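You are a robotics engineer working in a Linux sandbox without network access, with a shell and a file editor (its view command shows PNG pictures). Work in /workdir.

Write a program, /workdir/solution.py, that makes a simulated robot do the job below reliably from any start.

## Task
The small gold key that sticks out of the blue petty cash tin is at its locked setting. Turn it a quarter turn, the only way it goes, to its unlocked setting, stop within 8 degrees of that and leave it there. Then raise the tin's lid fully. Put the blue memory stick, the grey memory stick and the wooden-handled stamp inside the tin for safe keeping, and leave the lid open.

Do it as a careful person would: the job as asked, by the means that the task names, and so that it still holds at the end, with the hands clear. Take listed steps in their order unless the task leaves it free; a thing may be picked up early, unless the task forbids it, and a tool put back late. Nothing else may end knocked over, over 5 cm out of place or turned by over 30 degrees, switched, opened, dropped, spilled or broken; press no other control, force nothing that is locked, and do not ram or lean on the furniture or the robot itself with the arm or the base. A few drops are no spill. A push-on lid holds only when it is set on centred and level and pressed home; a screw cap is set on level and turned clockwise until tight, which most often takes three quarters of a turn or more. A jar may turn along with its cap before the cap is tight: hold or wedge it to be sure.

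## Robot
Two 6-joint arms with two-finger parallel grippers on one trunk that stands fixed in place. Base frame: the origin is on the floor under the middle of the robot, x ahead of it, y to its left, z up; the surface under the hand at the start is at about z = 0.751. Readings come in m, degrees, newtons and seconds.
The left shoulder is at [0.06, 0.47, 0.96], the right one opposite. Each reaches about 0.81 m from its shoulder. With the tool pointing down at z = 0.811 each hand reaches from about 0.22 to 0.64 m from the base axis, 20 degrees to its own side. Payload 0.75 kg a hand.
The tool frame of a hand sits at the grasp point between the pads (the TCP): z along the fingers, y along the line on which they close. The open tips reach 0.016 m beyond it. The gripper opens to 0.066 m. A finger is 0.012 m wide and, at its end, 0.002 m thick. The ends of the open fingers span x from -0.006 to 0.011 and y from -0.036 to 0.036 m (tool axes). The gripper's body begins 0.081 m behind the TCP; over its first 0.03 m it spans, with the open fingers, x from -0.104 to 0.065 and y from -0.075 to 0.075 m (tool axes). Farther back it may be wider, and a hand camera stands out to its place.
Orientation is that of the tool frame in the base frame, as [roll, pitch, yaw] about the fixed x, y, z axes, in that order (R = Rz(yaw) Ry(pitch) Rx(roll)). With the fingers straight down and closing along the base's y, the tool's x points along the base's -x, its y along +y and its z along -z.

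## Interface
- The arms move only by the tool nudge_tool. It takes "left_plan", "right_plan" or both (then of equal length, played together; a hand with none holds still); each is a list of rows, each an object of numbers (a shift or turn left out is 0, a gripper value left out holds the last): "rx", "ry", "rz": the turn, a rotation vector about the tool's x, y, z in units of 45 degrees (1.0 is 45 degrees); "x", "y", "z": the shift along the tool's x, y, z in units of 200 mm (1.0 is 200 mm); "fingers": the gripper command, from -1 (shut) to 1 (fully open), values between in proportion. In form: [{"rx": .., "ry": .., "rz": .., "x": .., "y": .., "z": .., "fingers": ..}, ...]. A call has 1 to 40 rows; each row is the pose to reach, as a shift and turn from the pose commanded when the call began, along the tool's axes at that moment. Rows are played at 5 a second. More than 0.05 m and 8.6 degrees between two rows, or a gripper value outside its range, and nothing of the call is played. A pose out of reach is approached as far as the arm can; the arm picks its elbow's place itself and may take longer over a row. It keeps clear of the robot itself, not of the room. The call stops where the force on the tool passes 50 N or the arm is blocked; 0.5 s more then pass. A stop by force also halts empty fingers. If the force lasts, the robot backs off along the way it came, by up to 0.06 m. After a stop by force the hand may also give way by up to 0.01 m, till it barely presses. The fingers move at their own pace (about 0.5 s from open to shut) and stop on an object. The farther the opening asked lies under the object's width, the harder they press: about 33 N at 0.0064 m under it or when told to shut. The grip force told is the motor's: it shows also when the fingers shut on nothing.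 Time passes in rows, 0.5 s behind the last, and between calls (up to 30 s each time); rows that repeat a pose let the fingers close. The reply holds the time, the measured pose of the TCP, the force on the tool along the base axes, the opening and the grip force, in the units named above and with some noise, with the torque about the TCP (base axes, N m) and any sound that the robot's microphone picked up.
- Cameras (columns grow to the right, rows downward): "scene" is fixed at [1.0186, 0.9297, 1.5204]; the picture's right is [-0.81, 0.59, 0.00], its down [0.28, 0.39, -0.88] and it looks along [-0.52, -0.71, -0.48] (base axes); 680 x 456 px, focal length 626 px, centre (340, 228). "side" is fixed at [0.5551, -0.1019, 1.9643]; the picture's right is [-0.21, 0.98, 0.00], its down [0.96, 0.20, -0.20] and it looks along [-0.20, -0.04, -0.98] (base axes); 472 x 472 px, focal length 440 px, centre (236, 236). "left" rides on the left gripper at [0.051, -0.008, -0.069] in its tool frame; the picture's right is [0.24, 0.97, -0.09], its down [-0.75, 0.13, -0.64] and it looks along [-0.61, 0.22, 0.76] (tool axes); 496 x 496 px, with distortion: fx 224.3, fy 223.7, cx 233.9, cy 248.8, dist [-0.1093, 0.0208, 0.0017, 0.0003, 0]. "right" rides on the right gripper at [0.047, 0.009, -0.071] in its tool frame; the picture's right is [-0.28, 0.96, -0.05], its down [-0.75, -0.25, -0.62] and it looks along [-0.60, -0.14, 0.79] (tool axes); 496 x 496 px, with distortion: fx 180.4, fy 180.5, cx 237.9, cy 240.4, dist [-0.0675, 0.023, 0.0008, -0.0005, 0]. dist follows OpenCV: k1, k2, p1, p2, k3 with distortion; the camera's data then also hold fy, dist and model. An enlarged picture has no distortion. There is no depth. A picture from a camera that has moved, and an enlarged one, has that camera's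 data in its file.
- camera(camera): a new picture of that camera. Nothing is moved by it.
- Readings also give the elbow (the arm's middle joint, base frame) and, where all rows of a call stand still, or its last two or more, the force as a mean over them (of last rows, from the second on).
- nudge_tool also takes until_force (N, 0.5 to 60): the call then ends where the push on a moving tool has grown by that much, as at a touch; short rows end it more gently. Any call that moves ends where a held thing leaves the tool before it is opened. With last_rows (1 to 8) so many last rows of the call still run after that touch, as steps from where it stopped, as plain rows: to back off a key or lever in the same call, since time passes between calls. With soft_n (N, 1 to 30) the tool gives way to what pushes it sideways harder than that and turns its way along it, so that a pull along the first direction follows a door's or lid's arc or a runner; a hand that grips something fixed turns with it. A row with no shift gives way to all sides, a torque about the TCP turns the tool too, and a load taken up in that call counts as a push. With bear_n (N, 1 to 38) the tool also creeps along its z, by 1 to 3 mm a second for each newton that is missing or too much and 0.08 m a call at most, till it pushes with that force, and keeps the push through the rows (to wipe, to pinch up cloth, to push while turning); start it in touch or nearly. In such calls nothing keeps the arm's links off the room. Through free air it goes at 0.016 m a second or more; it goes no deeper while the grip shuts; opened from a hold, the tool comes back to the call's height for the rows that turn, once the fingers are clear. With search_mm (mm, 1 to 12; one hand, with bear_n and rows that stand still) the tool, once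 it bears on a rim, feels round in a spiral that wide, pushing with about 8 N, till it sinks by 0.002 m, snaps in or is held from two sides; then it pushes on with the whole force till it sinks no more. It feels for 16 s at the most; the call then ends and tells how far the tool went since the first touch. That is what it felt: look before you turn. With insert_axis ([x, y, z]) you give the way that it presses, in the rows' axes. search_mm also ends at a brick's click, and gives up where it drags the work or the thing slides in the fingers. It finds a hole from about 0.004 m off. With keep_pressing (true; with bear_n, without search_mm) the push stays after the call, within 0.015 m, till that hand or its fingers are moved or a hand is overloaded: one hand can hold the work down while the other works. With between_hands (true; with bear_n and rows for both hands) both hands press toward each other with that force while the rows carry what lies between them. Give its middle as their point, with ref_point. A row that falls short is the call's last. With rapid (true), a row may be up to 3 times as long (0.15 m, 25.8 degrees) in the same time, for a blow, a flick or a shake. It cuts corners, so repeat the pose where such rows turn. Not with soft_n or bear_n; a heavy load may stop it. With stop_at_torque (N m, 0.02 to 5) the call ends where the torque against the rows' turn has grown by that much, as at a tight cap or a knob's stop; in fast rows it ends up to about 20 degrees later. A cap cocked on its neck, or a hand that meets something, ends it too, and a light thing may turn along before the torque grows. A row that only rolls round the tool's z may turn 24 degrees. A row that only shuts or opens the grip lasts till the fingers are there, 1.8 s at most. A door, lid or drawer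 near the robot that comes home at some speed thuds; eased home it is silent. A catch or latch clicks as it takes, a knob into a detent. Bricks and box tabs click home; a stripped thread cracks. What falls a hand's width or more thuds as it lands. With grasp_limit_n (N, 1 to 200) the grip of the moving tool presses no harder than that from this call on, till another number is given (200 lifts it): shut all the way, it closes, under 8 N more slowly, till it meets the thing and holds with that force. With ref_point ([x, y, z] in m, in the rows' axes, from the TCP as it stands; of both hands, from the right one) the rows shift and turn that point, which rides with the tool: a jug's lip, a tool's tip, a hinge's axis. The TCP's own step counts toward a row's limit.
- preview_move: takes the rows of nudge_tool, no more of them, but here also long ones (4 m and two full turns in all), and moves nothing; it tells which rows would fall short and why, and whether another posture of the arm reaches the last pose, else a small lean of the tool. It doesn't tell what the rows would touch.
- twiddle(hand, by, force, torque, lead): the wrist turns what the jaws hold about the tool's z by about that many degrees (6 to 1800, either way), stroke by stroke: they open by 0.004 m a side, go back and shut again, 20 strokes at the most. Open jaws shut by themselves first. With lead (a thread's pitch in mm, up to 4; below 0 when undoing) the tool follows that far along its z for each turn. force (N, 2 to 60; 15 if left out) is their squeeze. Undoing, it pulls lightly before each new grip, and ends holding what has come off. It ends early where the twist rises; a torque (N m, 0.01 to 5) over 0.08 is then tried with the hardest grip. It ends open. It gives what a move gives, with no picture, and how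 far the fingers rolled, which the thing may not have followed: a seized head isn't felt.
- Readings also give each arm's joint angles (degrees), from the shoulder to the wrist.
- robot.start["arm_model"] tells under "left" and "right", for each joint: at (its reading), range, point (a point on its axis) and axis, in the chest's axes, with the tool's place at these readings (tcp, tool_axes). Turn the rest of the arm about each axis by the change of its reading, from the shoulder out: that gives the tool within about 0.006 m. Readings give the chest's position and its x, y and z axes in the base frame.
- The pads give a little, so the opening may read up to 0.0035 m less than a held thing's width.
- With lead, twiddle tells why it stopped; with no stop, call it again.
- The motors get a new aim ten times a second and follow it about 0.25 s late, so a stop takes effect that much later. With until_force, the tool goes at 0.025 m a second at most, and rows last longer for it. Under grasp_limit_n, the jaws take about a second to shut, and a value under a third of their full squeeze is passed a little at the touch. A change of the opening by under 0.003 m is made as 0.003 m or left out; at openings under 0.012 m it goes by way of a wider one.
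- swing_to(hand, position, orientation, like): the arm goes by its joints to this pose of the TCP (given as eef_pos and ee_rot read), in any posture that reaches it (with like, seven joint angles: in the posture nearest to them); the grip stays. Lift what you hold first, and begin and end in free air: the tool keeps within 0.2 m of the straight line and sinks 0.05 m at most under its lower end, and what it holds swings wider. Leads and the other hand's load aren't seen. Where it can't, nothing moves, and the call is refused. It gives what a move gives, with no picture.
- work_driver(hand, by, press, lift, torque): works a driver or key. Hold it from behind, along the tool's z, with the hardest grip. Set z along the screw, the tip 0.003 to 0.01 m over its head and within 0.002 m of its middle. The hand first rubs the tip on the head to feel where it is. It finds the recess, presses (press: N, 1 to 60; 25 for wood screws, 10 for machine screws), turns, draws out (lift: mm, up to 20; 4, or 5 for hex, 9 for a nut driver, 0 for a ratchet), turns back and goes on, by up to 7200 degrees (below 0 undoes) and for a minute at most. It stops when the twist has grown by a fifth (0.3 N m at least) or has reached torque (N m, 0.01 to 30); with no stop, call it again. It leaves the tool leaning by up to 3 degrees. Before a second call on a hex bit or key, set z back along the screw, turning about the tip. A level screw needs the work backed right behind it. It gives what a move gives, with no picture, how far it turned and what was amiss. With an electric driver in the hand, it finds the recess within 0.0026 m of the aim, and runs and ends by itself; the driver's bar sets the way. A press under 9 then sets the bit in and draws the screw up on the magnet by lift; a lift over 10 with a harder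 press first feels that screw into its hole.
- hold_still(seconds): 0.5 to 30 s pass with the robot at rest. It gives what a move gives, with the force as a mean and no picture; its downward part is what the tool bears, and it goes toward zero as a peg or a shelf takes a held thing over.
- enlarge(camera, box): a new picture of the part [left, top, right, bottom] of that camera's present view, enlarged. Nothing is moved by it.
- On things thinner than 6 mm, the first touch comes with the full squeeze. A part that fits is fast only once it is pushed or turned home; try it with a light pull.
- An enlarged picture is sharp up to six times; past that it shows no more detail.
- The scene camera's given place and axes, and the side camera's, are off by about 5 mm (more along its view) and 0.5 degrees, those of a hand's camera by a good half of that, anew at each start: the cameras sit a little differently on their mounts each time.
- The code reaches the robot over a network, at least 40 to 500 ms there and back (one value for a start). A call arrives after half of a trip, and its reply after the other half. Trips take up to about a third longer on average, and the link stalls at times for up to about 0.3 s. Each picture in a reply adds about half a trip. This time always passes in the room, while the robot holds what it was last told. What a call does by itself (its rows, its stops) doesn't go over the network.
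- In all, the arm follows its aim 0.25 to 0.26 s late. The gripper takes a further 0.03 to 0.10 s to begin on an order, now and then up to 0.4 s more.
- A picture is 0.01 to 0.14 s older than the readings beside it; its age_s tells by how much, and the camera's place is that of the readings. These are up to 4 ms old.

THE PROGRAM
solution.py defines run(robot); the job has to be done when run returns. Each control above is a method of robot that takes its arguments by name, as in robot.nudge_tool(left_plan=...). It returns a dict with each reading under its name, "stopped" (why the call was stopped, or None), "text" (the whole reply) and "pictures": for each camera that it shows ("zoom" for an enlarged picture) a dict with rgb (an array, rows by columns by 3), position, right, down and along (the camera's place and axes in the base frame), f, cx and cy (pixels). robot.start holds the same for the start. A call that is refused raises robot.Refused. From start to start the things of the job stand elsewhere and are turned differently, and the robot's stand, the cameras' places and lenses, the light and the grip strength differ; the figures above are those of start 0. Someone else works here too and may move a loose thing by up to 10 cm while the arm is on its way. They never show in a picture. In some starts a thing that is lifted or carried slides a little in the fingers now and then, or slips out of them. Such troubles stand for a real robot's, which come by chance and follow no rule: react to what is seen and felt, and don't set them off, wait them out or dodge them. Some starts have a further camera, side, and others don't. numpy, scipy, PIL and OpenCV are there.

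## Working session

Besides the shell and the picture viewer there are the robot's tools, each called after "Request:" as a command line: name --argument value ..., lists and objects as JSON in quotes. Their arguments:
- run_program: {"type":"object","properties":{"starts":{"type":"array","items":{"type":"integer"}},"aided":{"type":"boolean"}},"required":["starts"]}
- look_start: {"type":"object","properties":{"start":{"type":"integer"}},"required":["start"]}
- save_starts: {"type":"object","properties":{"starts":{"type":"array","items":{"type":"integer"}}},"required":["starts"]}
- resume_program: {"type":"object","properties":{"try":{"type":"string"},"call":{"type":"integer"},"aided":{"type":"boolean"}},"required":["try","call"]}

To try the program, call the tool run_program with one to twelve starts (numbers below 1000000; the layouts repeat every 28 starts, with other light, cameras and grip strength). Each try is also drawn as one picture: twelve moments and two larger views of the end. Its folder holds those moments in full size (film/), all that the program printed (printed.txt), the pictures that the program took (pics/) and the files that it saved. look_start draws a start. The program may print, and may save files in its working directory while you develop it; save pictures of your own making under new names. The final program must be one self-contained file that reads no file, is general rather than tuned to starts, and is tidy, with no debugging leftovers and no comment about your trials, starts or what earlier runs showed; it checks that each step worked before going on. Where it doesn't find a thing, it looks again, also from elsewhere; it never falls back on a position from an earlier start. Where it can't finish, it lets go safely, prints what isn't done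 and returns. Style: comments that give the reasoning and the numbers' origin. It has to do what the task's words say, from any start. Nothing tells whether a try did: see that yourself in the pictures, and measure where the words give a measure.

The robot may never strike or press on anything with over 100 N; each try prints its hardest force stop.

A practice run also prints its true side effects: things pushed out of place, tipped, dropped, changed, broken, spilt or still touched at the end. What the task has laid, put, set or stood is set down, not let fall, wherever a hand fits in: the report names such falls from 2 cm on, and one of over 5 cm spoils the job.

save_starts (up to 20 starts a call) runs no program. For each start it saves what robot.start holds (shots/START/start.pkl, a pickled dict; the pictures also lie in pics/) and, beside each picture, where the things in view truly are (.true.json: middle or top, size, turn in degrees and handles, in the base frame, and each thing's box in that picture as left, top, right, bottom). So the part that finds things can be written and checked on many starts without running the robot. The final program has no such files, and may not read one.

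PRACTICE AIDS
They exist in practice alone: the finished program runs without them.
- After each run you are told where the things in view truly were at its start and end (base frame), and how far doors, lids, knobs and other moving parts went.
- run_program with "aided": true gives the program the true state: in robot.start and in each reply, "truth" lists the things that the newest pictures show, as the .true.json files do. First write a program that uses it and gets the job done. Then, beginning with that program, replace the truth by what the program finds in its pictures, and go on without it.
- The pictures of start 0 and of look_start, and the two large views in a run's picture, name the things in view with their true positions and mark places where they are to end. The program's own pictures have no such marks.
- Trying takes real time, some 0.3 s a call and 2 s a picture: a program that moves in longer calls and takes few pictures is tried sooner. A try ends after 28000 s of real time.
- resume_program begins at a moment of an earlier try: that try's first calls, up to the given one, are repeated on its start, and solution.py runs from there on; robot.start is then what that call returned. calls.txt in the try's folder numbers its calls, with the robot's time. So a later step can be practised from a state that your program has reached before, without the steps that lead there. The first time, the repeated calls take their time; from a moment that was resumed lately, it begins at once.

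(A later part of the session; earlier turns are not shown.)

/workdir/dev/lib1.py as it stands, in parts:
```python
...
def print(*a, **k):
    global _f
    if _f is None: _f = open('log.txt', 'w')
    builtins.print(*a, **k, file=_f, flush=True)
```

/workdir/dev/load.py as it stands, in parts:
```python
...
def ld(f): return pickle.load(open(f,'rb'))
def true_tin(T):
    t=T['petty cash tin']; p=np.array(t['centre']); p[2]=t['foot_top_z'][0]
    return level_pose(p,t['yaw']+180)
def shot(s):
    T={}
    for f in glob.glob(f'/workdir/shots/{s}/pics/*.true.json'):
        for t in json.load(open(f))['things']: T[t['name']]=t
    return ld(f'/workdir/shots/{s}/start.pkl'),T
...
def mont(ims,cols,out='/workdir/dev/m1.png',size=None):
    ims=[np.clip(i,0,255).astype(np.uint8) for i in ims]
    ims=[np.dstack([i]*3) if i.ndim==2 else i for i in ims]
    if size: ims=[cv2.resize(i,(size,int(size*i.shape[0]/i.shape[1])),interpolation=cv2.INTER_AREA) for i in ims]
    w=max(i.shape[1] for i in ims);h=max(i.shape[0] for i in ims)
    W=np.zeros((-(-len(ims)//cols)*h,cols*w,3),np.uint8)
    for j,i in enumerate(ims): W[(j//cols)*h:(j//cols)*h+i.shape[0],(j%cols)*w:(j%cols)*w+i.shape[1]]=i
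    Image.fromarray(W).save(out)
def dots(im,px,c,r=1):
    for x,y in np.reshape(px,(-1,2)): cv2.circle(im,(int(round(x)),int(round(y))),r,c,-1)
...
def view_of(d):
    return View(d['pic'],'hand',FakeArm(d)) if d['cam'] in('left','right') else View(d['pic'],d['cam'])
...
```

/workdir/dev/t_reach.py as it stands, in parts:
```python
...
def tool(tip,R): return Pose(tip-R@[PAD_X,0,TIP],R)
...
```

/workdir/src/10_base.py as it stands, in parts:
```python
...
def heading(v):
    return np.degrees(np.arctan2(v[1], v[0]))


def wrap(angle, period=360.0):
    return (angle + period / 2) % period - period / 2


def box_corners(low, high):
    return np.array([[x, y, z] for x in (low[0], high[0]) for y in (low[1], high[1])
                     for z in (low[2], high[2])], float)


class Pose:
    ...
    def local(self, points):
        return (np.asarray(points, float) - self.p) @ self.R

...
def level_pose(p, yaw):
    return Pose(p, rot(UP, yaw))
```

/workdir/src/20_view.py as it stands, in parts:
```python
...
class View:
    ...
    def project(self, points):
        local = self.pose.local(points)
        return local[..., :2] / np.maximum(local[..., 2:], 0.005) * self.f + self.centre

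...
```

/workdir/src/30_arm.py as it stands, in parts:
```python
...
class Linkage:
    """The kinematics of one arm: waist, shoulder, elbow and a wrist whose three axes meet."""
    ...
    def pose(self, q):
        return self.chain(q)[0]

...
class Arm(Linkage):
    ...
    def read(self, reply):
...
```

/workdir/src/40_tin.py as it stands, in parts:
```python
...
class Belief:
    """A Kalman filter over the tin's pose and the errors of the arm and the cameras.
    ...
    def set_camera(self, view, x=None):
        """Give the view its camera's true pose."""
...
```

```bash
cd /workdir; cut -c1-260 runs/016_start46/log.txt | head -30; echo; grep -E "play|choose" runs/011_start46/log.txt | cut -c1-200 | head -24; cat dev/t_job.py; python3 - <<'E'
exec(open('/workdir/dev/load.py').read())
L=Linkage(shot(0)[0],'left'); print(L.low,L.high,L.lengths,L.crank,L.shoulder)
for s in range(28):
    st,T=shot(s); t=true_tin(T); o=f"{s:2d} tin {t.p.round(2)} {heading(t.R[:,0]):.0f}"
    for n in ('backup memory stick','archive memory stick','paid stamp'):
        if n in T: o+=f" | {np.round(T[n]['centre'][:2],2)} loc {t.local(T[n]['centre'])[:2].round(2)} y{wrap(T[n]['yaw']-heading(t.R[:,0]),180):.0f}"
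    print(o)
E
```

```text
match tin r13 q=0.75 tin [ 0.518 -0.427 0.854] -3.4 s0.003 lid 0.0 key -0.0 TRUE [0.52, -0.422] 0.859 -4.0 tilt0 lid -0.0 lock 0.0
c1 PIC v01 scene find_tin
match tin r8 q=0.78 tin [ 0.52 -0.424 0.857] -3.6 s0.002 lid 0.0 key 0.0 TRUE [0.52, -0.422] 0.859 -4.0 tilt0 lid -0.0 lock 0.0
choose plan_key<take_arm (0, 0, 0) 369.0
choose plan_key<take_arm (16, -24, 9) 30.4
c2 PIC v02 hand take_arm
match fin r22 q=1.00 tin [ 0.52 -0.424 0.857] -3.6 s0.002 lid 0.0 key 0.0 tip [-281.2 68.9 317.9] innov [-0. 0. 0.] dq [-0. -0. -0. -0. -0. -0.] TRUE [0.52, -0.422] 0.859 -4.0 tilt0 lid -0.0 lock 0.0
match tin r44 q=0.70 tin [ 0.521 -0.423 0.857] -3.5 s0.002 lid 0.0 key 0.0 tip [-280.9 62.8 315.2] innov [ 0.6 -5.9 -2.7] dq [ 1. 0.3 0.3 0.2 0.8 -0.9] TRUE [0.52, -0.422] 0.859 -4.0 tilt0 lid -0.0 lock 0.0
choose viewpoint 2.5
c4 t6 play n=12 p=[ 0.451 -0.234 1.097] err=[-2.1 -1.5 0.7] 0.2d q=[ -38. 31. 39. 19. 119. -114.] F=[-20. -18. -13.] w=0.0659
c5 PIC v03 hand
match tin r18 q=0.67 tin [ 0.519 -0.421 0.859] -3.6 s-0.000 lid 0.0 key -0.0 tip [-82.7 187.7 222.5] innov [-1.9 6.1 -2.1] dq [-0. 0.5 -0. 0.3 0.7 -2.1] TRUE [0.52, -0.422] 0.859 -4.0 tilt0 lid -0.0 lock 0.0
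choose viewpoint 0.8
c6 t9 play n=6 p=[ 0.502 -0.27 0.959] err=[ 0. -0.5 0.6] 0.6d q=[ -42. 52. 49. 55. 116. -117.] F=[4. 4. 5.] w=0.0659
c7 PIC v04 hand check_tin
match tin r22 q=0.78 tin [ 0.517 -0.423 0.86 ] -3.6 s0.001 lid 0.0 key -0.0 tip [-23.2 139.5 94.6] innov [1. 1.9 3.8] dq [-0. 0. -0.4 0.1 1. -2. ] TRUE [0.52, -0.422] 0.859 -4.0 tilt0 lid -0.0 lock 0.0
choose plan_key (16, -24, 6) 26.4
CRASH Traceback (most recent call last): File "solution.py", line 922, in run try: _run(_Robot(robot)) ~~~~^^^^^^^^^^^^^^^ File "solution.py", line 836, in run self.go(self.key_pose(lean, 0, 0.03), width=0.04) ~~~~~~~^^^^^^^^^^^^^^^^^^^^^^^^^^^^^^^^^^^^^^^^^^ 
END t 8.7 calls 7 pics 4

choose plan_key<take_arm (0, 0, 0) 369.0
choose plan_key<take_arm (16, -24, 9) 30.4
choose viewpoint<turn_key 2.5
c5 t7 play turn_key n=12 p=[ 0.451 -0.234 1.098] err=[-2.1 -1. 0.9] 0.2d q=[ -38. 31. 39. 19. 119. -114.] F=[-20. -19. -14.] w=0.0659
choose viewpoint<turn_key 0.8
c7 t9 play turn_key n=6 p=[ 0.502 -0.27 0.959] err=[ 0. -0.5 -0. ] 0.5d q=[ -42. 52. 49. 55. 116. -117.] F=[4. 4. 4.] w=0.0659
choose plan_key<turn_key (16, -24, 6) 26.3
c9 t11 play turn_key n=3 p=[ 0.525 -0.288 0.902] err=[ 0.3 -1.5 2. ] 0.4d q=[ -39. 67. 36. 63. 120. -116.] F=[-24. -21. 4.] w=0.04
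c11 t14 play turn_key n=4 p=[ 0.523 -0.318 0.899] err=[ 0. -1. -1.1] 0.3d q=[ -37. 60. 50. 60. 115. -122.] F=[24. 19. -9.] w=0.04
c12 t15 play settle<turn_key n=1 p=[ 0.522 -0.317 0.899] err=[-0.3 -0.3 -1. ] 0.2d q=[ -37. 60. 50. 60. 115. -122.] F=[23. 18. -9.] w=0.04
c13 t16 play settle<turn_key n=1 p=[ 0.522 -0.317 0.899] err=[-0.4 -0.4 -1. ] 0.2d q=[ -37. 60. 51. 60. 115. -122.] F=[-2. -2. -9.] w=0.04
c14 t17 play settle<turn_key n=1 p=[ 0.522 -0.316 0.902] err=[-0.4 0.4 2. ] 0.4d q=[ -37. 60. 50. 60. 115. -122.] F=[-12. -10. -1.] w=0.04
c16 t18 play settle<turn_key n=1 p=[ 0.523 -0.316 0.902] err=[0. 0.6 1.8] 0.3d q=[ -37. 60. 50. 60. 115. -122.] F=[13. 10. -1.] w=0.04
c17 t19 play settle<turn_key n=1 p=[ 0.523 -0.316 0.902] err=[0. 0.6 1.7] 0.2d q=[ -37. 60. 50. 60. 115. -122.] F=[-2. -1. -2.] w=0.04
c18 t20 play settle<turn_key n=1 p=[ 0.522 -0.316 0.9 ] err=[-0.4 0.1 -0.4] 0.3d q=[ -37. 60. 50. 60. 115. -122.] F=[10. 8. 1.] w=0.04
c20 t30 play turn_key n=35 p=[ 0.521 -0.315 0.894] err=[ 0.5 -0. -0.4] 0.1d q=[-41. 54. 71. 71. 103. -22.] F=[-0. -0. -1.] w=0.0019
c21 t32 play turn_key n=3 p=[ 0.519 -0.315 0.892] err=[-1.1 -0.2 -0.8] 0.4d q=[-41. 55. 72. 75. 105. -34.] F=[-8. -4. 3.] w=0.0019
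c23 t35 play turn_key n=3 p=[ 0.521 -0.285 0.894] err=[-1.5 -0.4 1.2] 0.3d q=[-43. 60. 63. 77. 109. -36.] F=[-15. -16. 6.] w=0.0198
choose plan_lid<raise_lid (10, 8, 0) 0.4
c27 t37 play raise_lid n=2 p=[ 0.514 -0.291 0.91 ] err=[-1.3 -0.5 0.4] 0.4d q=[-42. 63. 53. 75. 118. -30.] F=[-19. -16. 7.] w=0.0
c29 t40 play raise_lid n=5 p=[ 0.522 -0.324 0.908] err=[-0.2 0.8 -1.3] 0.2d q=[-39. 59. 61. 75. 114. -34.] F=[ 18. 17. -11.] w=0.0
c30 t41 play settle<raise_lid n=1 p=[ 0.522 -0.324 0.909] err=[-0.2 0.5 -1.3] 0.3d q=[-39. 59. 61. 75. 114. -34.] F=[ 20. 18. -10.] w=0.0
c31 t42 play settle<raise_lid n=1 p=[ 0.521 -0.324 0.909] err=[-0.7 0.4 -0.8] 0.2d q=[-39. 59. 61. 75. 114. -34.] F=[-0. 0. -9.] w=0.0
c32 t43 play settle<raise_lid n=1 p=[ 0.522 -0.324 0.91 ] err=[-0.3 0.3 0.1] 0.1d q=[-39. 59. 61. 75. 114. -34.] F=[ 3. 5. -8.] w=0.0
exec(open('/workdir/dev/load.py').read())
for s in SHOTS:
    st,T=shot(s); t=true_tin(T)
    class Rb: start=st
    j=Job(Rb); t0=time.time(); v=View(st['pictures']['scene'],'scene'); ok=j.search_tin(v); j.belief.x[9]+=180*lock_missing(v,j.belief)
    j.arm=min((Arm(Rb,sd) for sd in('left','right')),key=lambda a:j.plan_key(a)[1])
    if not ok or abs(wrap(j.belief.x[9]-heading(t.R[:,0])))>3: print(s,ok,round(wrap(j.belief.x[9]-heading(t.R[:,0]))),j.arm.side,j.plan_key(j.arm)[0],round(j.plan_key(j.arm)[1],1),j.plan_lid(),round(time.time()-t0,1))
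[-175. -104.    2. -175. -105. -175.] [175.  70. 178. 175. 126. 175.] [0.3059 0.3    0.1998] 11.23070081004245 [0.0599 0.4699 0.9603]
 0 tin [0.54 0.02 0.86] 6 | [0.43 0.22] loc [-0.08  0.22] y87 | [0.68 0.21] loc [0.16 0.18] y85 | [0.3  0.22] loc [-0.21  0.23] y80
 1 tin [ 0.52 -0.01  0.86] 3 | [0.41 0.18] loc [-0.1   0.19] y88 | [0.68 0.19] loc [0.18 0.19] y89 | [0.33 0.24] loc [-0.17  0.26] y47
 2 tin [0.5  0.   0.86] 9 | [0.39 0.2 ] loc [-0.07  0.21] y-89 | [0.67 0.21] loc [0.21 0.18] y-89 | [0.29 0.1 ] loc [-0.19  0.12] y58
 3 tin [ 0.48 -0.02  0.85] -5 | [0.4  0.16] loc [-0.1   0.16] y87 | [0.67 0.16] loc [0.17 0.19] y88 | [0.28 0.22] loc [-0.22  0.21] y-67
 4 tin [0.54 0.13 0.85] 44 | [0.38 0.2 ] loc [-0.07  0.16] y-89 | [0.57 0.39] loc [0.2  0.16] y83 | [0.31 0.13] loc [-0.17  0.16] y57
 5 tin [0.51 0.08 0.85] -5 | [0.42 0.24] loc [-0.11  0.16] y88 | [0.68 0.23] loc [0.16 0.17] y89 | [0.33 0.36] loc [-0.21  0.27] y21
 6 tin [ 0.47 -0.03  0.85] 5 | [0.39 0.17] loc [-0.06  0.2 ] y86 | [0.65 0.16] loc [0.2  0.17] y81 | [0.27 0.18] loc [-0.18  0.22] y81
 7 tin [ 0.41 -0.03  0.85] -3 | [0.31 0.13] loc [-0.1   0.15] y-87 | [0.59 0.16] loc [0.17 0.19] y-86 | [0.32 0.22] loc [-0.1   0.25] y13
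 8 tin [ 0.48 -0.02  0.84] -2 | [0.37 0.16] loc [-0.11  0.18] y87 | [0.65 0.12] loc [0.17 0.15] y-87 | [0.31 0.24] loc [-0.17  0.25] y-55
 9 tin [ 0.44 -0.01  0.85] 3 | [0.36 0.14] loc [-0.08  0.16] y-90 | [0.61 0.17] loc [0.17 0.18] y89 | [0.3  0.21] loc [-0.13  0.23] y-75
10 tin [ 0.49 -0.05  0.86] -6 | [0.4  0.12] loc [-0.1   0.16] y-88 | [0.65 0.14] loc [0.14 0.2 ] y-79 | [0.35 0.21] loc [-0.16  0.24] y61
11 tin [0.51 0.01 0.86] 2 | [0.41 0.17] loc [-0.1   0.16] y-87 | [0.69 0.2 ] loc [0.18 0.18] y-89 | [0.39 0.25] loc [-0.11  0.25] y-58
12 tin [0.46 0.3  0.85] 44 | [0.28 0.38] loc [-0.07  0.18] y86 | [0.49 0.54] loc [0.19 0.15] y79 | [0.23 0.33] loc [-0.15  0.18] y-77
13 tin [ 0.4  -0.07  0.86] -4 | [0.32 0.1 ] loc [-0.1   0.17] y88 | [0.63 0.1 ] loc [0.21 0.19] y-88 | [0.32 0.17] loc [-0.1   0.23] y-85
14 tin [0.55 0.03 0.85] 2 | [0.41 0.18] loc [-0.13  0.16] y89 | [0.67 0.2 ] loc [0.13 0.17] y-90 | [0.33 0.04] loc [-0.21  0.01] y-61
15 tin [ 0.47 -0.03  0.85] 1 | [0.37 0.13] loc [-0.1   0.16] y89 | [0.65 0.13] loc [0.18 0.16] y84 | [0.4  0.19] loc [-0.06  0.22] y-45
16 tin [0.49 0.01 0.85] 4 | [0.41 0.17] loc [-0.07  0.17] y-90 | [0.65 0.18] loc [0.17 0.16] y-89 | [0.31 0.25] loc [-0.16  0.25] y-77
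17 tin [ 0.52 -0.    0.85] 9 | [0.4  0.16] loc [-0.1   0.18] y-90 | [0.7 0.2] loc [0.21 0.17] y-89 | [0.32 0.11] loc [-0.18  0.15] y-10
18 tin [ 0.52 -0.42  0.86] -4 | [ 0.45 -0.25] loc [-0.08  0.17] y89 | [ 0.7  -0.29] loc [0.17 0.14] y-87 | [ 0.37 -0.28] loc [-0.16  0.13] y60
19 tin [ 0.47 -0.    0.85] -10 | [0.34 0.16] loc [-0.16  0.14] y-85 | [0.65 0.13] loc [0.16 0.16] y-85 | [0.33 0.23] loc [-0.18  0.21] y-72
20 tin [0.53 0.04 0.86] 1 | [0.42 0.24] loc [-0.11  0.2 ] y-84 | [0.66 0.26] loc [0.14 0.21] y-85 | [0.33 0.31] loc [-0.2   0.27] y57
21 tin [0.5  0.02 0.85] -3 | [0.42 0.21] loc [-0.09  0.19] y89 | [0.7 0.2] loc [0.19 0.19] y85 | [0.3  0.32] loc [-0.22  0.29] y85
22 tin [0.48 0.   0.85] -9 | [0.39 0.14] loc [-0.12  0.12] y89 | [0.66 0.15] loc [0.15 0.17] y-80 | [0.34 0.26] loc [-0.18  0.23] y32
23 tin [0.48 0.05 0.86] 6 | [0.36 0.2 ] loc [-0.11  0.17] y-89 | [0.64 0.21] loc [0.17 0.14] y87 | [0.3  0.28] loc [-0.16  0.24] y45
24 tin [ 0.49 -0.    0.85] 0 | [0.4  0.13] loc [-0.09  0.13] y-85 | [0.66 0.14] loc [0.17 0.14] y-85 | [0.3  0.08] loc [-0.2   0.08] y79
25 tin [ 0.5  -0.05  0.85] 3 | [0.4  0.11] loc [-0.09  0.17] y-90 | [0.64 0.13] loc [0.15 0.17] y-88 | [0.29 0.23] loc [-0.19  0.28] y-7
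26 tin [0.51 0.01 0.85] -2 | [0.42 0.16] loc [-0.1   0.15] y-81 | [0.68 0.18] loc [0.16 0.18] y-85 | [0.29 0.04] loc [-0.22  0.02] y86
27 tin [ 0.49 -0.62  0.86] -0 | [ 0.42 -0.44] loc [-0.07  0.17] y88 | [ 0.66 -0.43] loc [0.18 0.18] y-89 | [ 0.33 -0.39] loc [-0.16  0.23] y83
```

```bash
cd /workdir && cat dev/t_chain.py; ls runs/009_start32; python3 - <<'E'
exec(open('dev/load.py').read())
ims=[]
for s in (32,33,35,48,51,55):
    for n in ('h_survey','h_grey'):
        d=ld(f'runs/009_start{s}/{n}.pkl'); ims.append(np.array(d['pic']['rgb']))
print(d.keys(), ims[0].shape, d['pic']['f'])
mont(ims,4,size=450)
E
```

```text
exec(open('/workdir/dev/load.py').read())
def chain(run,names=('h_start','h_survey','h_pre','h_key','h_lip'),ims=None,quiet=False):
    d=ld(run+'/s_tin.pkl'); t=true_tin(d['truth']); v=view_of(d)
    b=Belief(); b.forget_tin([*(t.p+[.005,-.005,.005]),heading(t.R[:,0])+1]); b,q=b.match(v,tin_edges,25)
    if not quiet: print(run[-2:],'scene',round(q,2))
    last=None
    for nm in names:
        try: d=ld(f'{run}/{nm}.pkl')
        except Exception: continue
        v=view_of(d); qf=0
        if last is not None: b.loosen(b.JOINTS,np.minimum(0.1+0.01*abs(v.read_q-last).max(),0.4))
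        last=v.read_q
        if nm in('h_start','h_survey'): b,qf=b.match(v,finger_edges,22 if nm=='h_start' else 6)
        hide_fingers(b.set_camera(v)); before=b.tin.inverse()*v.tool
        C=BLUE_PARTS[0][1][::4]; J=jacobian(lambda x:b.set_camera(v,x).project(b.placed(LOCK,0,x)),b.x,b.SPREAD*.01); sg=np.sqrt(np.trace(J@b.cov@J.T))
        b2,q=b.match(v,tin_edges,min(3*sg+8,50))
        if q>0.4: b=b2
        b.set_camera(v); after=b.tin.inverse()*v.tool
        if not quiet: print(f'  {nm:9} f{qf:.2f} t{q:.2f} sg{sg:.0f} innov',((after.p-before.p)*1000).round(1),round(after.gap(before)[1],1),'dq',b.x[:6].round(1),'tin',((b.tin.p-t.p)*1000).round(0),round(wrap(b.x[9]-heading(t.R[:,0])),1),'size',round(b.x[10],3),'mt',(b.x[13:16]*1000).round(1))
        if ims is not None: ims.append(draw_tin(v,b))
    return b,last
if __name__=='__main__':
    ims=[]
    for run in sorted(glob.glob('/workdir/runs/009_*')): chain(run,ims=ims if run[-2:] in sys.argv[1:] else None)
    mont([i for k,i in enumerate(ims) if k%5],4)
calls.txt
film
film.png
h_blue.pkl
h_grey.pkl
h_key.pkl
h_lip.pkl
h_pre.pkl
h_stamp.pkl
h_start.pkl
h_survey.pkl
log.pkl
log.txt
pics
printed.txt
s_front.pkl
s_tin.pkl
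solution.py
start.pkl
t_front.pkl
t_tin.pkl
dict_keys(['pic', 'p', 'R', 'q', 'w', 'truth', 'now', 'cam']) (496, 496, 3) 291.8
```

View /workdir/dev/m1.png

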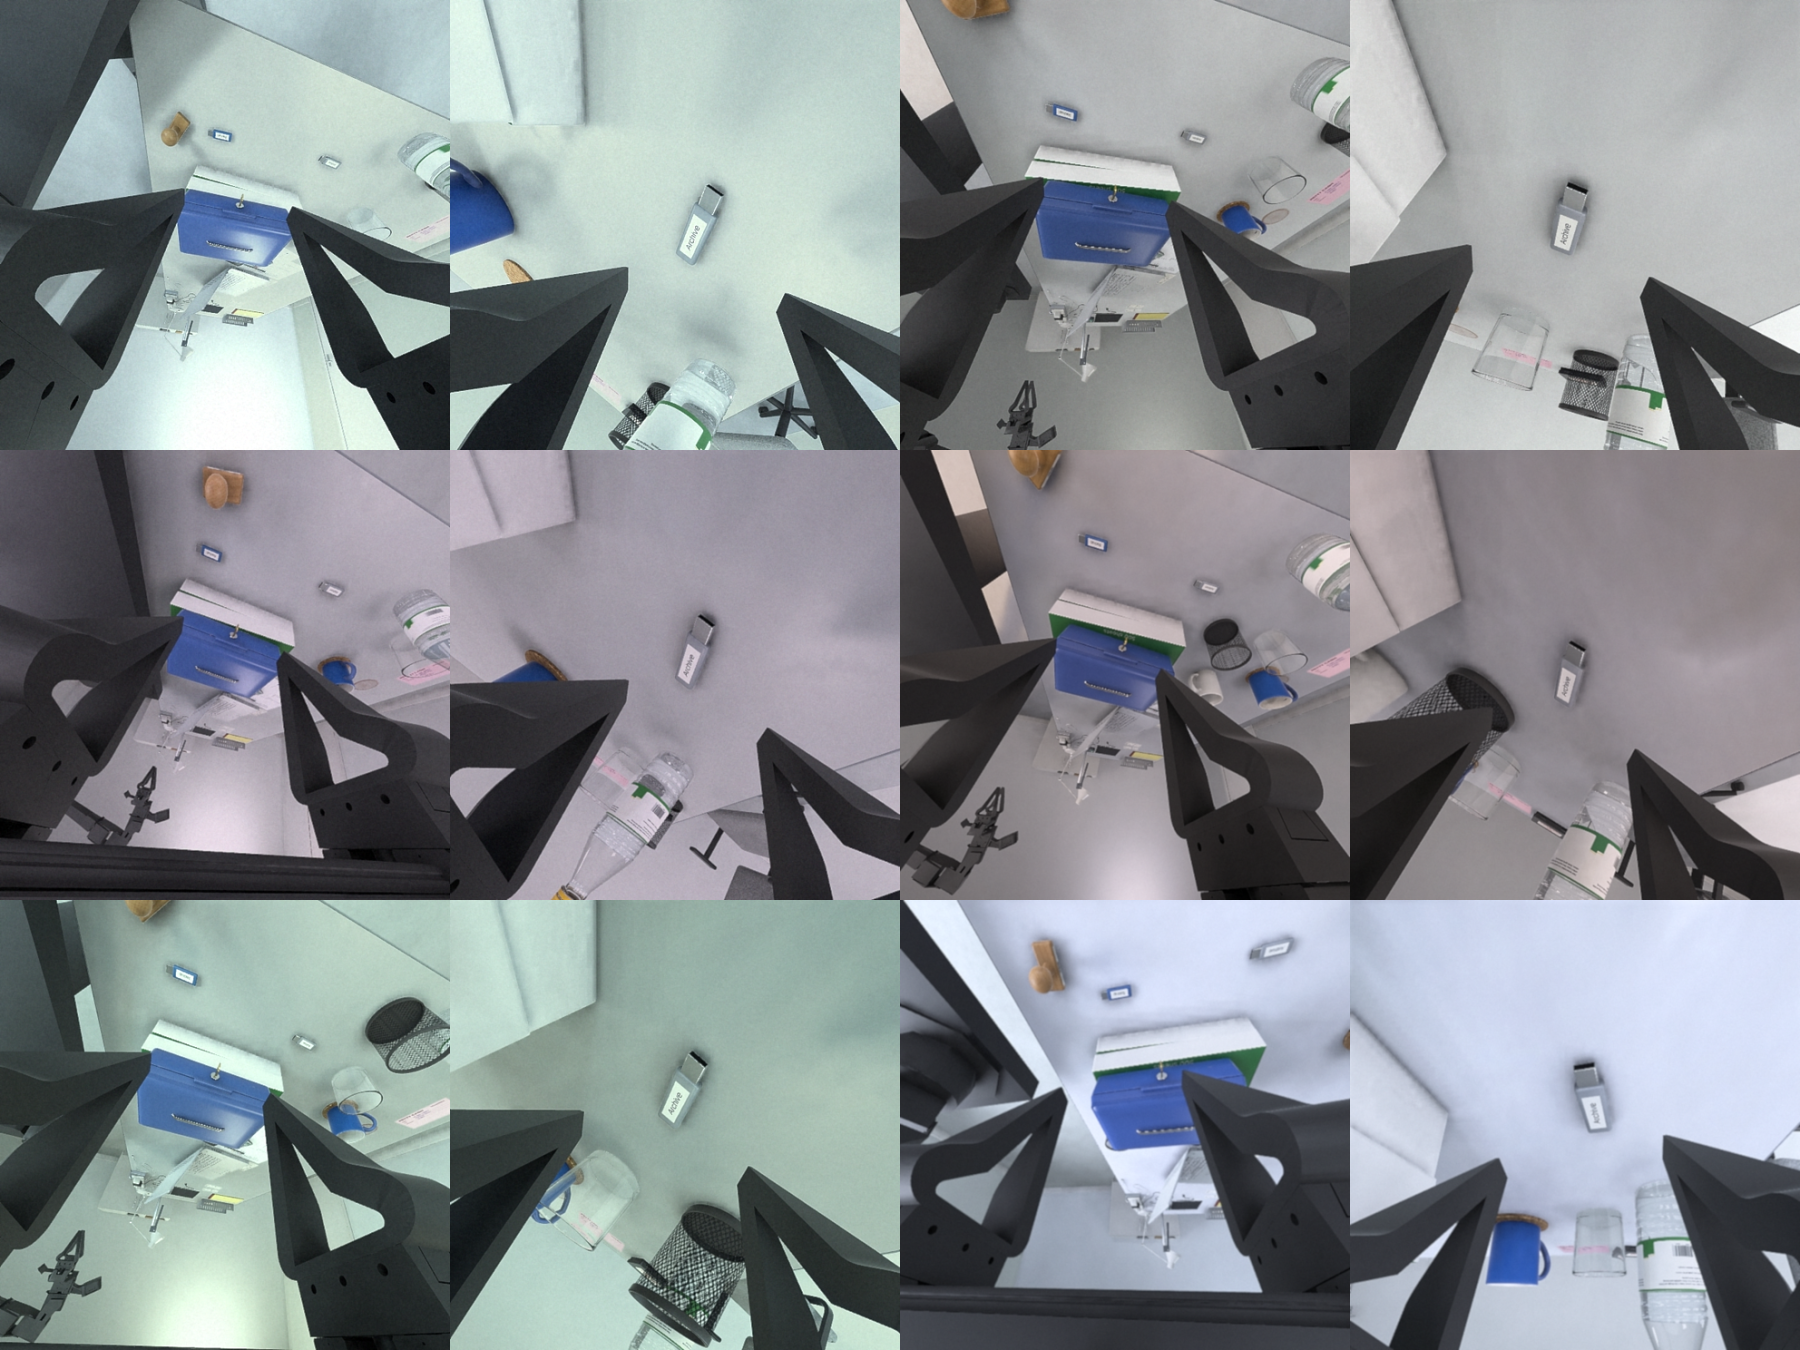

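```bash
cd /workdir && python3 - <<'E'
exec(open('dev/load.py').read())
for s in range(28):
    st,T=shot(s); t=true_tin(T)
    al=[x for f in glob.glob(f'shots/{s}/pics/*.true.json') for x in json.load(open(f))['things']]
    reams=[x for x in al if x['name']=='ream of paper']
    o=f'{s:2d} '
    for n in ('backup memory stick','archive memory stick','paid stamp'):
        c=np.array(T[n]['centre']); 
        d=[np.linalg.norm(np.maximum(abs(level_pose(r['centre'],r['yaw']).local(c)[:2])-[.15,.106],0)) for r in reams]
        dt=np.linalg.norm(np.maximum(abs(t.local(c)[:2])-[.125,.084],0))
        oth=sorted((np.linalg.norm((c-x['centre'])[:2]),x['name']) for x in al if 'size' in x and x['name'] not in (n,'ream of paper','coin') and 'cash' not in x['name'] and x.get('foot_top_z',[0,0])[1]>t.p[2]-0.07)
        o+=f" | ream {min(d+[9])*1000:.0f} tin {dt*1000:.0f} {oth[0][1][-6:] if oth else ''} {oth[0][0]*1000 if oth else 0:.0f} t{T[n]['tilt']}"
    print(o, [ (t.local(r['centre'])[:2]*1000).round().tolist()+[round(wrap(r['yaw']-T['petty cash tin']['yaw']))] for r in reams[:1]])
ims=[np.array(ld(f)['pic']['rgb']) for f in ('runs/011_start23/v03.pkl','runs/011_start23/v09.pkl','runs/011_start40/v03.pkl','runs/011_start40/v09.pkl','runs/011_start46/v03.pkl','runs/011_start46/v09.pkl')]
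mont(ims,3,size=560)
E
```

```text
 0  | ream 9000 tin 133  stamp 126 t90 | ream 9000 tin 102  stamp 375 t90 | ream 9000 tin 165  0 t0 []
 1  | ream 9000 tin 107  stamp 104 t90 | ream 9000 tin 120  stamp 358 t90 | ream 9000 tin 185  0 t0 []
 2  | ream 9000 tin 124  stamp 144 t90 | ream 9000 tin 124  stamp 399 t90 | ream 9000 tin 73  0 t0 []
 3  | ream 9000 tin 78  stamp 130 t90 | ream 9000 tin 116  stamp 393 t90 | ream 9000 tin 162  0 t0 []
 4  | ream 9000 tin 80  stamp 95 t90 | ream 9000 tin 110  stamp 368 t90 | ream 9000 tin 85  0 t0 []
 5  | ream 9000 tin 72  stamp 146 t90 | ream 9000 tin 92  stamp 374 t90 | ream 9000 tin 198  0 t0 []
 6  | ream 9000 tin 116  stamp 121 t90 | ream 9000 tin 111  stamp 378 t90 | ream 9000 tin 148  0 t0 []
 7  | ream 72 tin 68  stamp 94 t90 | ream 102 tin 119  stamp 278 t90 | ream 166 tin 162  0 t0 [[10.0, -22.0, 4]]
 8  | ream 9000 tin 98  stamp 93 t90 | ream 9000 tin 83  stamp 357 t90 | ream 9000 tin 176  0 t0 []
 9  | ream 9000 tin 72  stamp 89 t90 | ream 9000 tin 104  stamp 305 t90 | ream 9000 tin 148  0 t0 []
10  | ream 9000 tin 75  stamp 102 t90 | ream 9000 tin 120  stamp 305 t90 | ream 9000 tin 163  0 t0 []
11  | ream 9000 tin 79  stamp 83 t90 | ream 9000 tin 111  stamp 301 t90 | ream 9000 tin 161  0 t0 []
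12  | ream 9000 tin 96  stamp 73 t90 | ream 9000 tin 90  stamp 335 t90 | ream 9000 tin 97  0 t0 []
13  | ream 9000 tin 86  stamp 65 t90 | ream 9000 tin 140  stamp 318 t90 | ream 9000 tin 150  0 t0 []
14  | ream 9000 tin 73  stamp 165 t90 | ream 9000 tin 84  stamp 379 t90 | ream 9000 tin 87  0 t0 []
15  | ream 88 tin 80  stamp 68 t90 | ream 86 tin 96  stamp 253 t90 | ream 146 tin 138  0 t0 [[15.0, -30.0, 0]]
16  | ream 9000 tin 82  stamp 122 t90 | ream 9000 tin 92  stamp 344 t90 | ream 9000 tin 169  0 t0 []
17  | ream 9000 tin 95  stamp 95 t90 | ream 9000 tin 120  stamp 394 t90 | ream 9000 tin 86  0 t0 []
18  | ream 9000 tin 83  stamp 82 t90 | ream 9000 tin 70  stamp 326 t90 | ream 9000 tin 57  0 t0 []
19  | ream 9000 tin 66  stamp 67 t90 | ream 9000 tin 85  stamp 339 t90 | ream 9000 tin 134  0 t0 []
20  | ream 9000 tin 115  stamp 113 t90 | ream 9000 tin 125  stamp 340 t90 | ream 9000 tin 201  0 t0 []
21  | ream 9000 tin 103  stamp 166 t90 | ream 9000 tin 125  stamp 413 t90 | ream 9000 tin 227  0 t0 []
22  | ream 9000 tin 38  stamp 126 t90 | ream 9000 tin 91  stamp 339 t90 | ream 9000 tin 156  0 t0 []
23  | ream 9000 tin 82  stamp 94 t90 | ream 9000 tin 74  stamp 345 t90 | ream 9000 tin 162  0 t0 []
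24  | ream 9000 tin 50  stamp 121 t90 | ream 9000 tin 70  stamp 366 t90 | ream 9000 tin 72  0 t0 []
25  | ream 9000 tin 82  stamp 158 t90 | ream 9000 tin 93  stamp 358 t90 | ream 9000 tin 211  0 t0 []
26  | ream 9000 tin 63  stamp 171 t90 | ream 9000 tin 101  stamp 408 t90 | ream 9000 tin 93  0 t0 []
27  | ream 9000 tin 86  stamp 110 t90 | ream 9000 tin 113  stamp 341 t90 | ream 9000 tin 147  0 t0 []Traceback (most recent call last):
  File "<stdin>", line 14, in <module>
  File "<string>", line 6, in ld
FileNotFoundError: [Errno 2] No such file or directory: 'runs/011_start23/v09.pkl'
```

View /workdir/dev/m1.png

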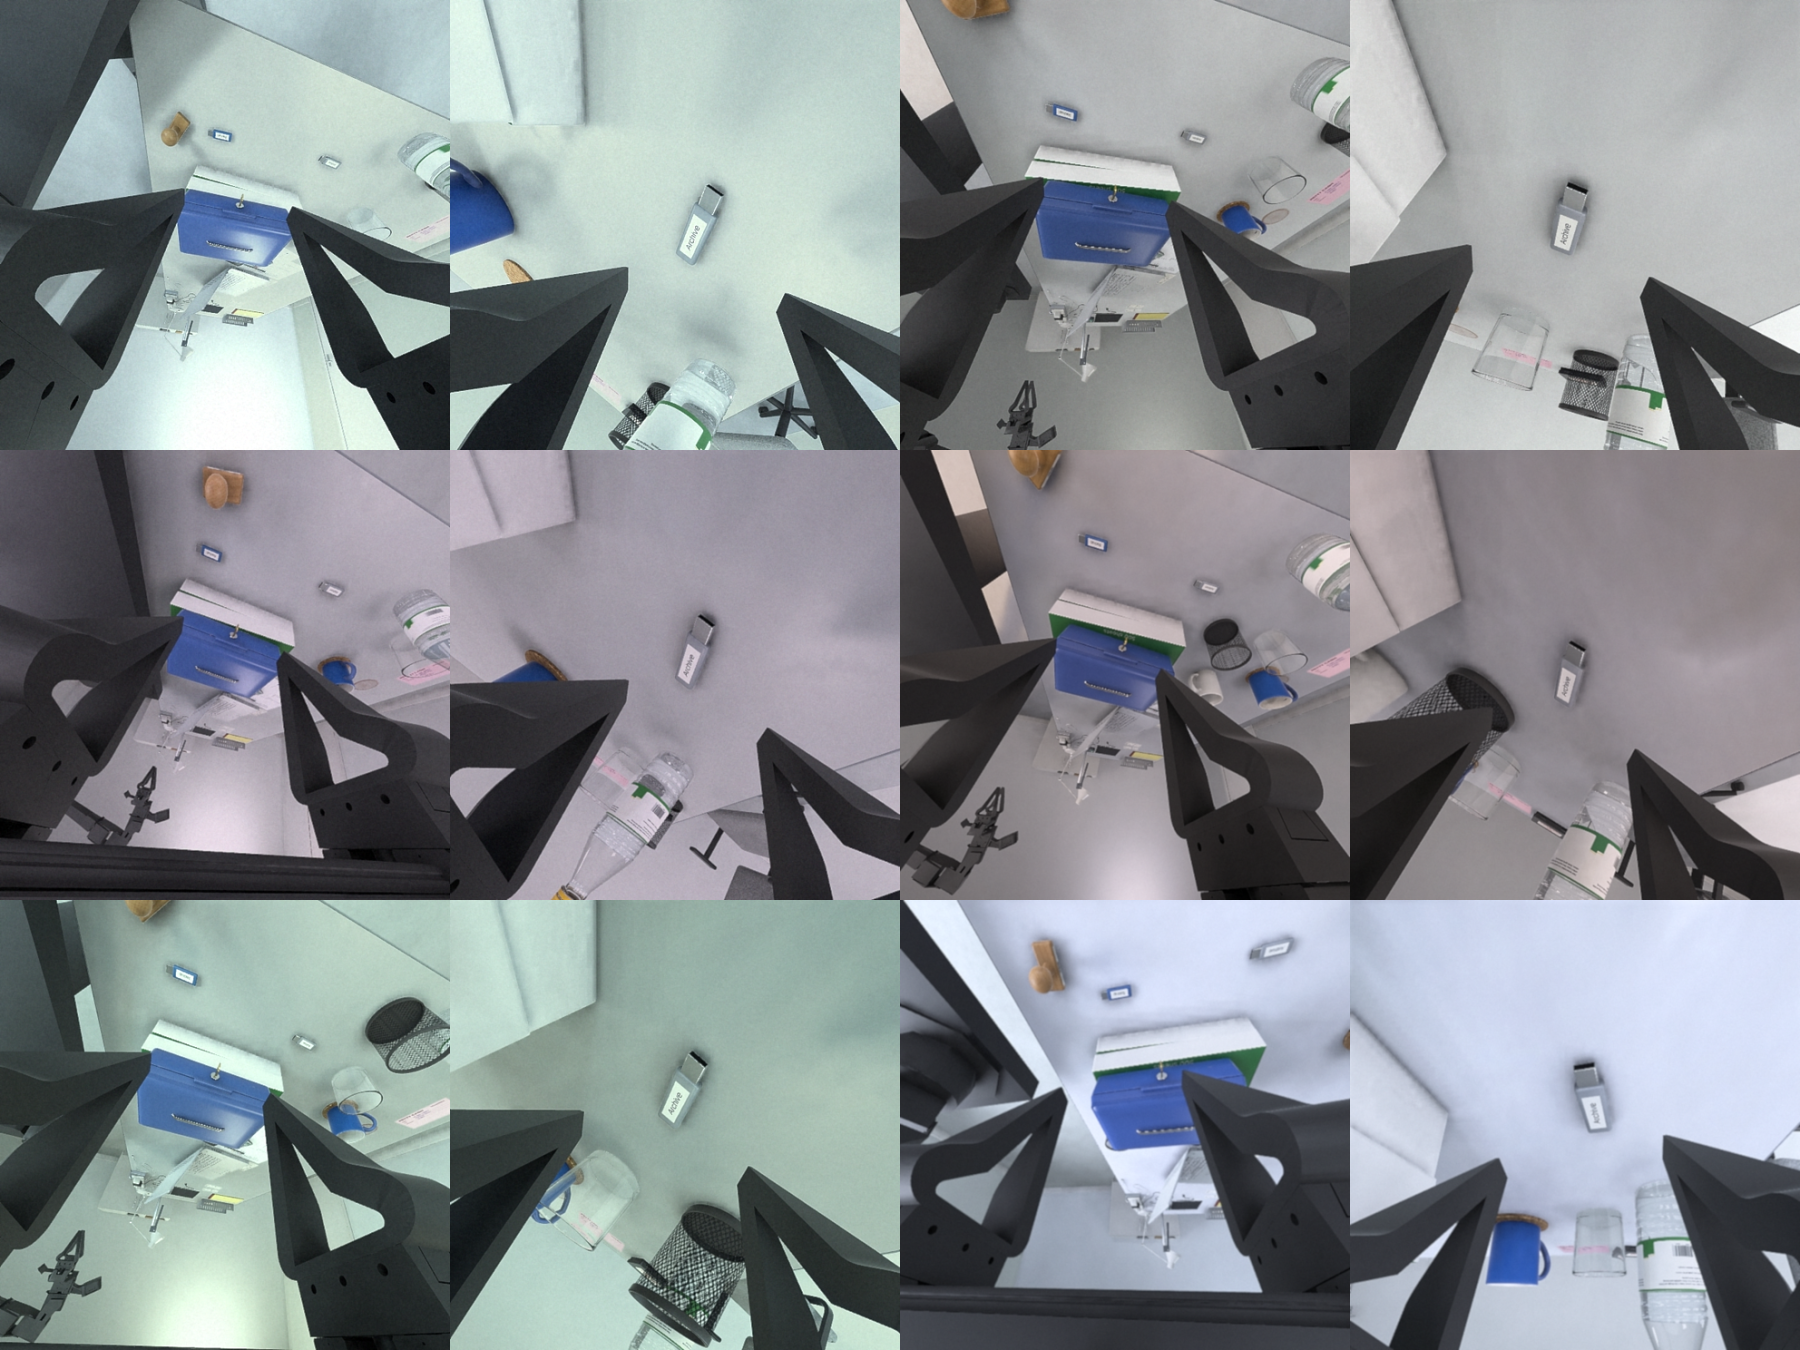

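```bash
cd /workdir && rm dev/m1.png; python3 - <<'E'
exec(open('dev/load.py').read())
ims=[]
for f in sorted(glob.glob('runs/011_*/v*.pkl')):
    d=ld(f)
    if d['cam'] in ('scene','side') and 'p' in d:
        v=view_of(d); b=Belief(); b.x=d['x']; b.set_camera(v)
        side='right' if '46' in f else 'left'
        L=Linkage(shot(0)[0],side); tool=L.pose(d['q']+b.x[:6]); im=np.clip(v.rgb/255,0,1)**0.6*255
        for lo,hi in (([-.104,-.075,-.111],[.065,.075,-.081]),):
            c=v.project(tool(box_corners(lo,hi))).round().astype(int)
            for i in range(8):
                for k in (1,2,4):
                    if i&k==0: cv2.line(im,tuple(c[i].tolist()),tuple(c[i|k].tolist()),(255,0,0),1)
        dots(im,v.project(tool([[0,0,0],[0,0,-.2]])),(0,255,0),2)
        ims.append(im); print(f,d['cam'],d['w'],tool.local(v.pose.p).round(2))
mont(ims,3)
E
```

```text
runs/011_start23/v03.pkl scene 0.066 [-0.36  0.56 -0.08]
runs/011_start40/v03.pkl scene 0.066 [ 0.39  1.4  -0.28]
runs/011_start40/v09.pkl scene 0.0195 [-0.59 -0.56 -1.25]
runs/011_start40/v10.pkl side 0.0195 [ 0.03 -1.09  0.59]
runs/011_start46/v03.pkl scene 0.0659 [-0.66  1.13 -0.22]
runs/011_start46/v09.pkl scene 0.0198 [-0.76 -0.47 -0.84]
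runs/011_start46/v10.pkl side 0.0198 [-0.29 -1.1  -0.23]
```

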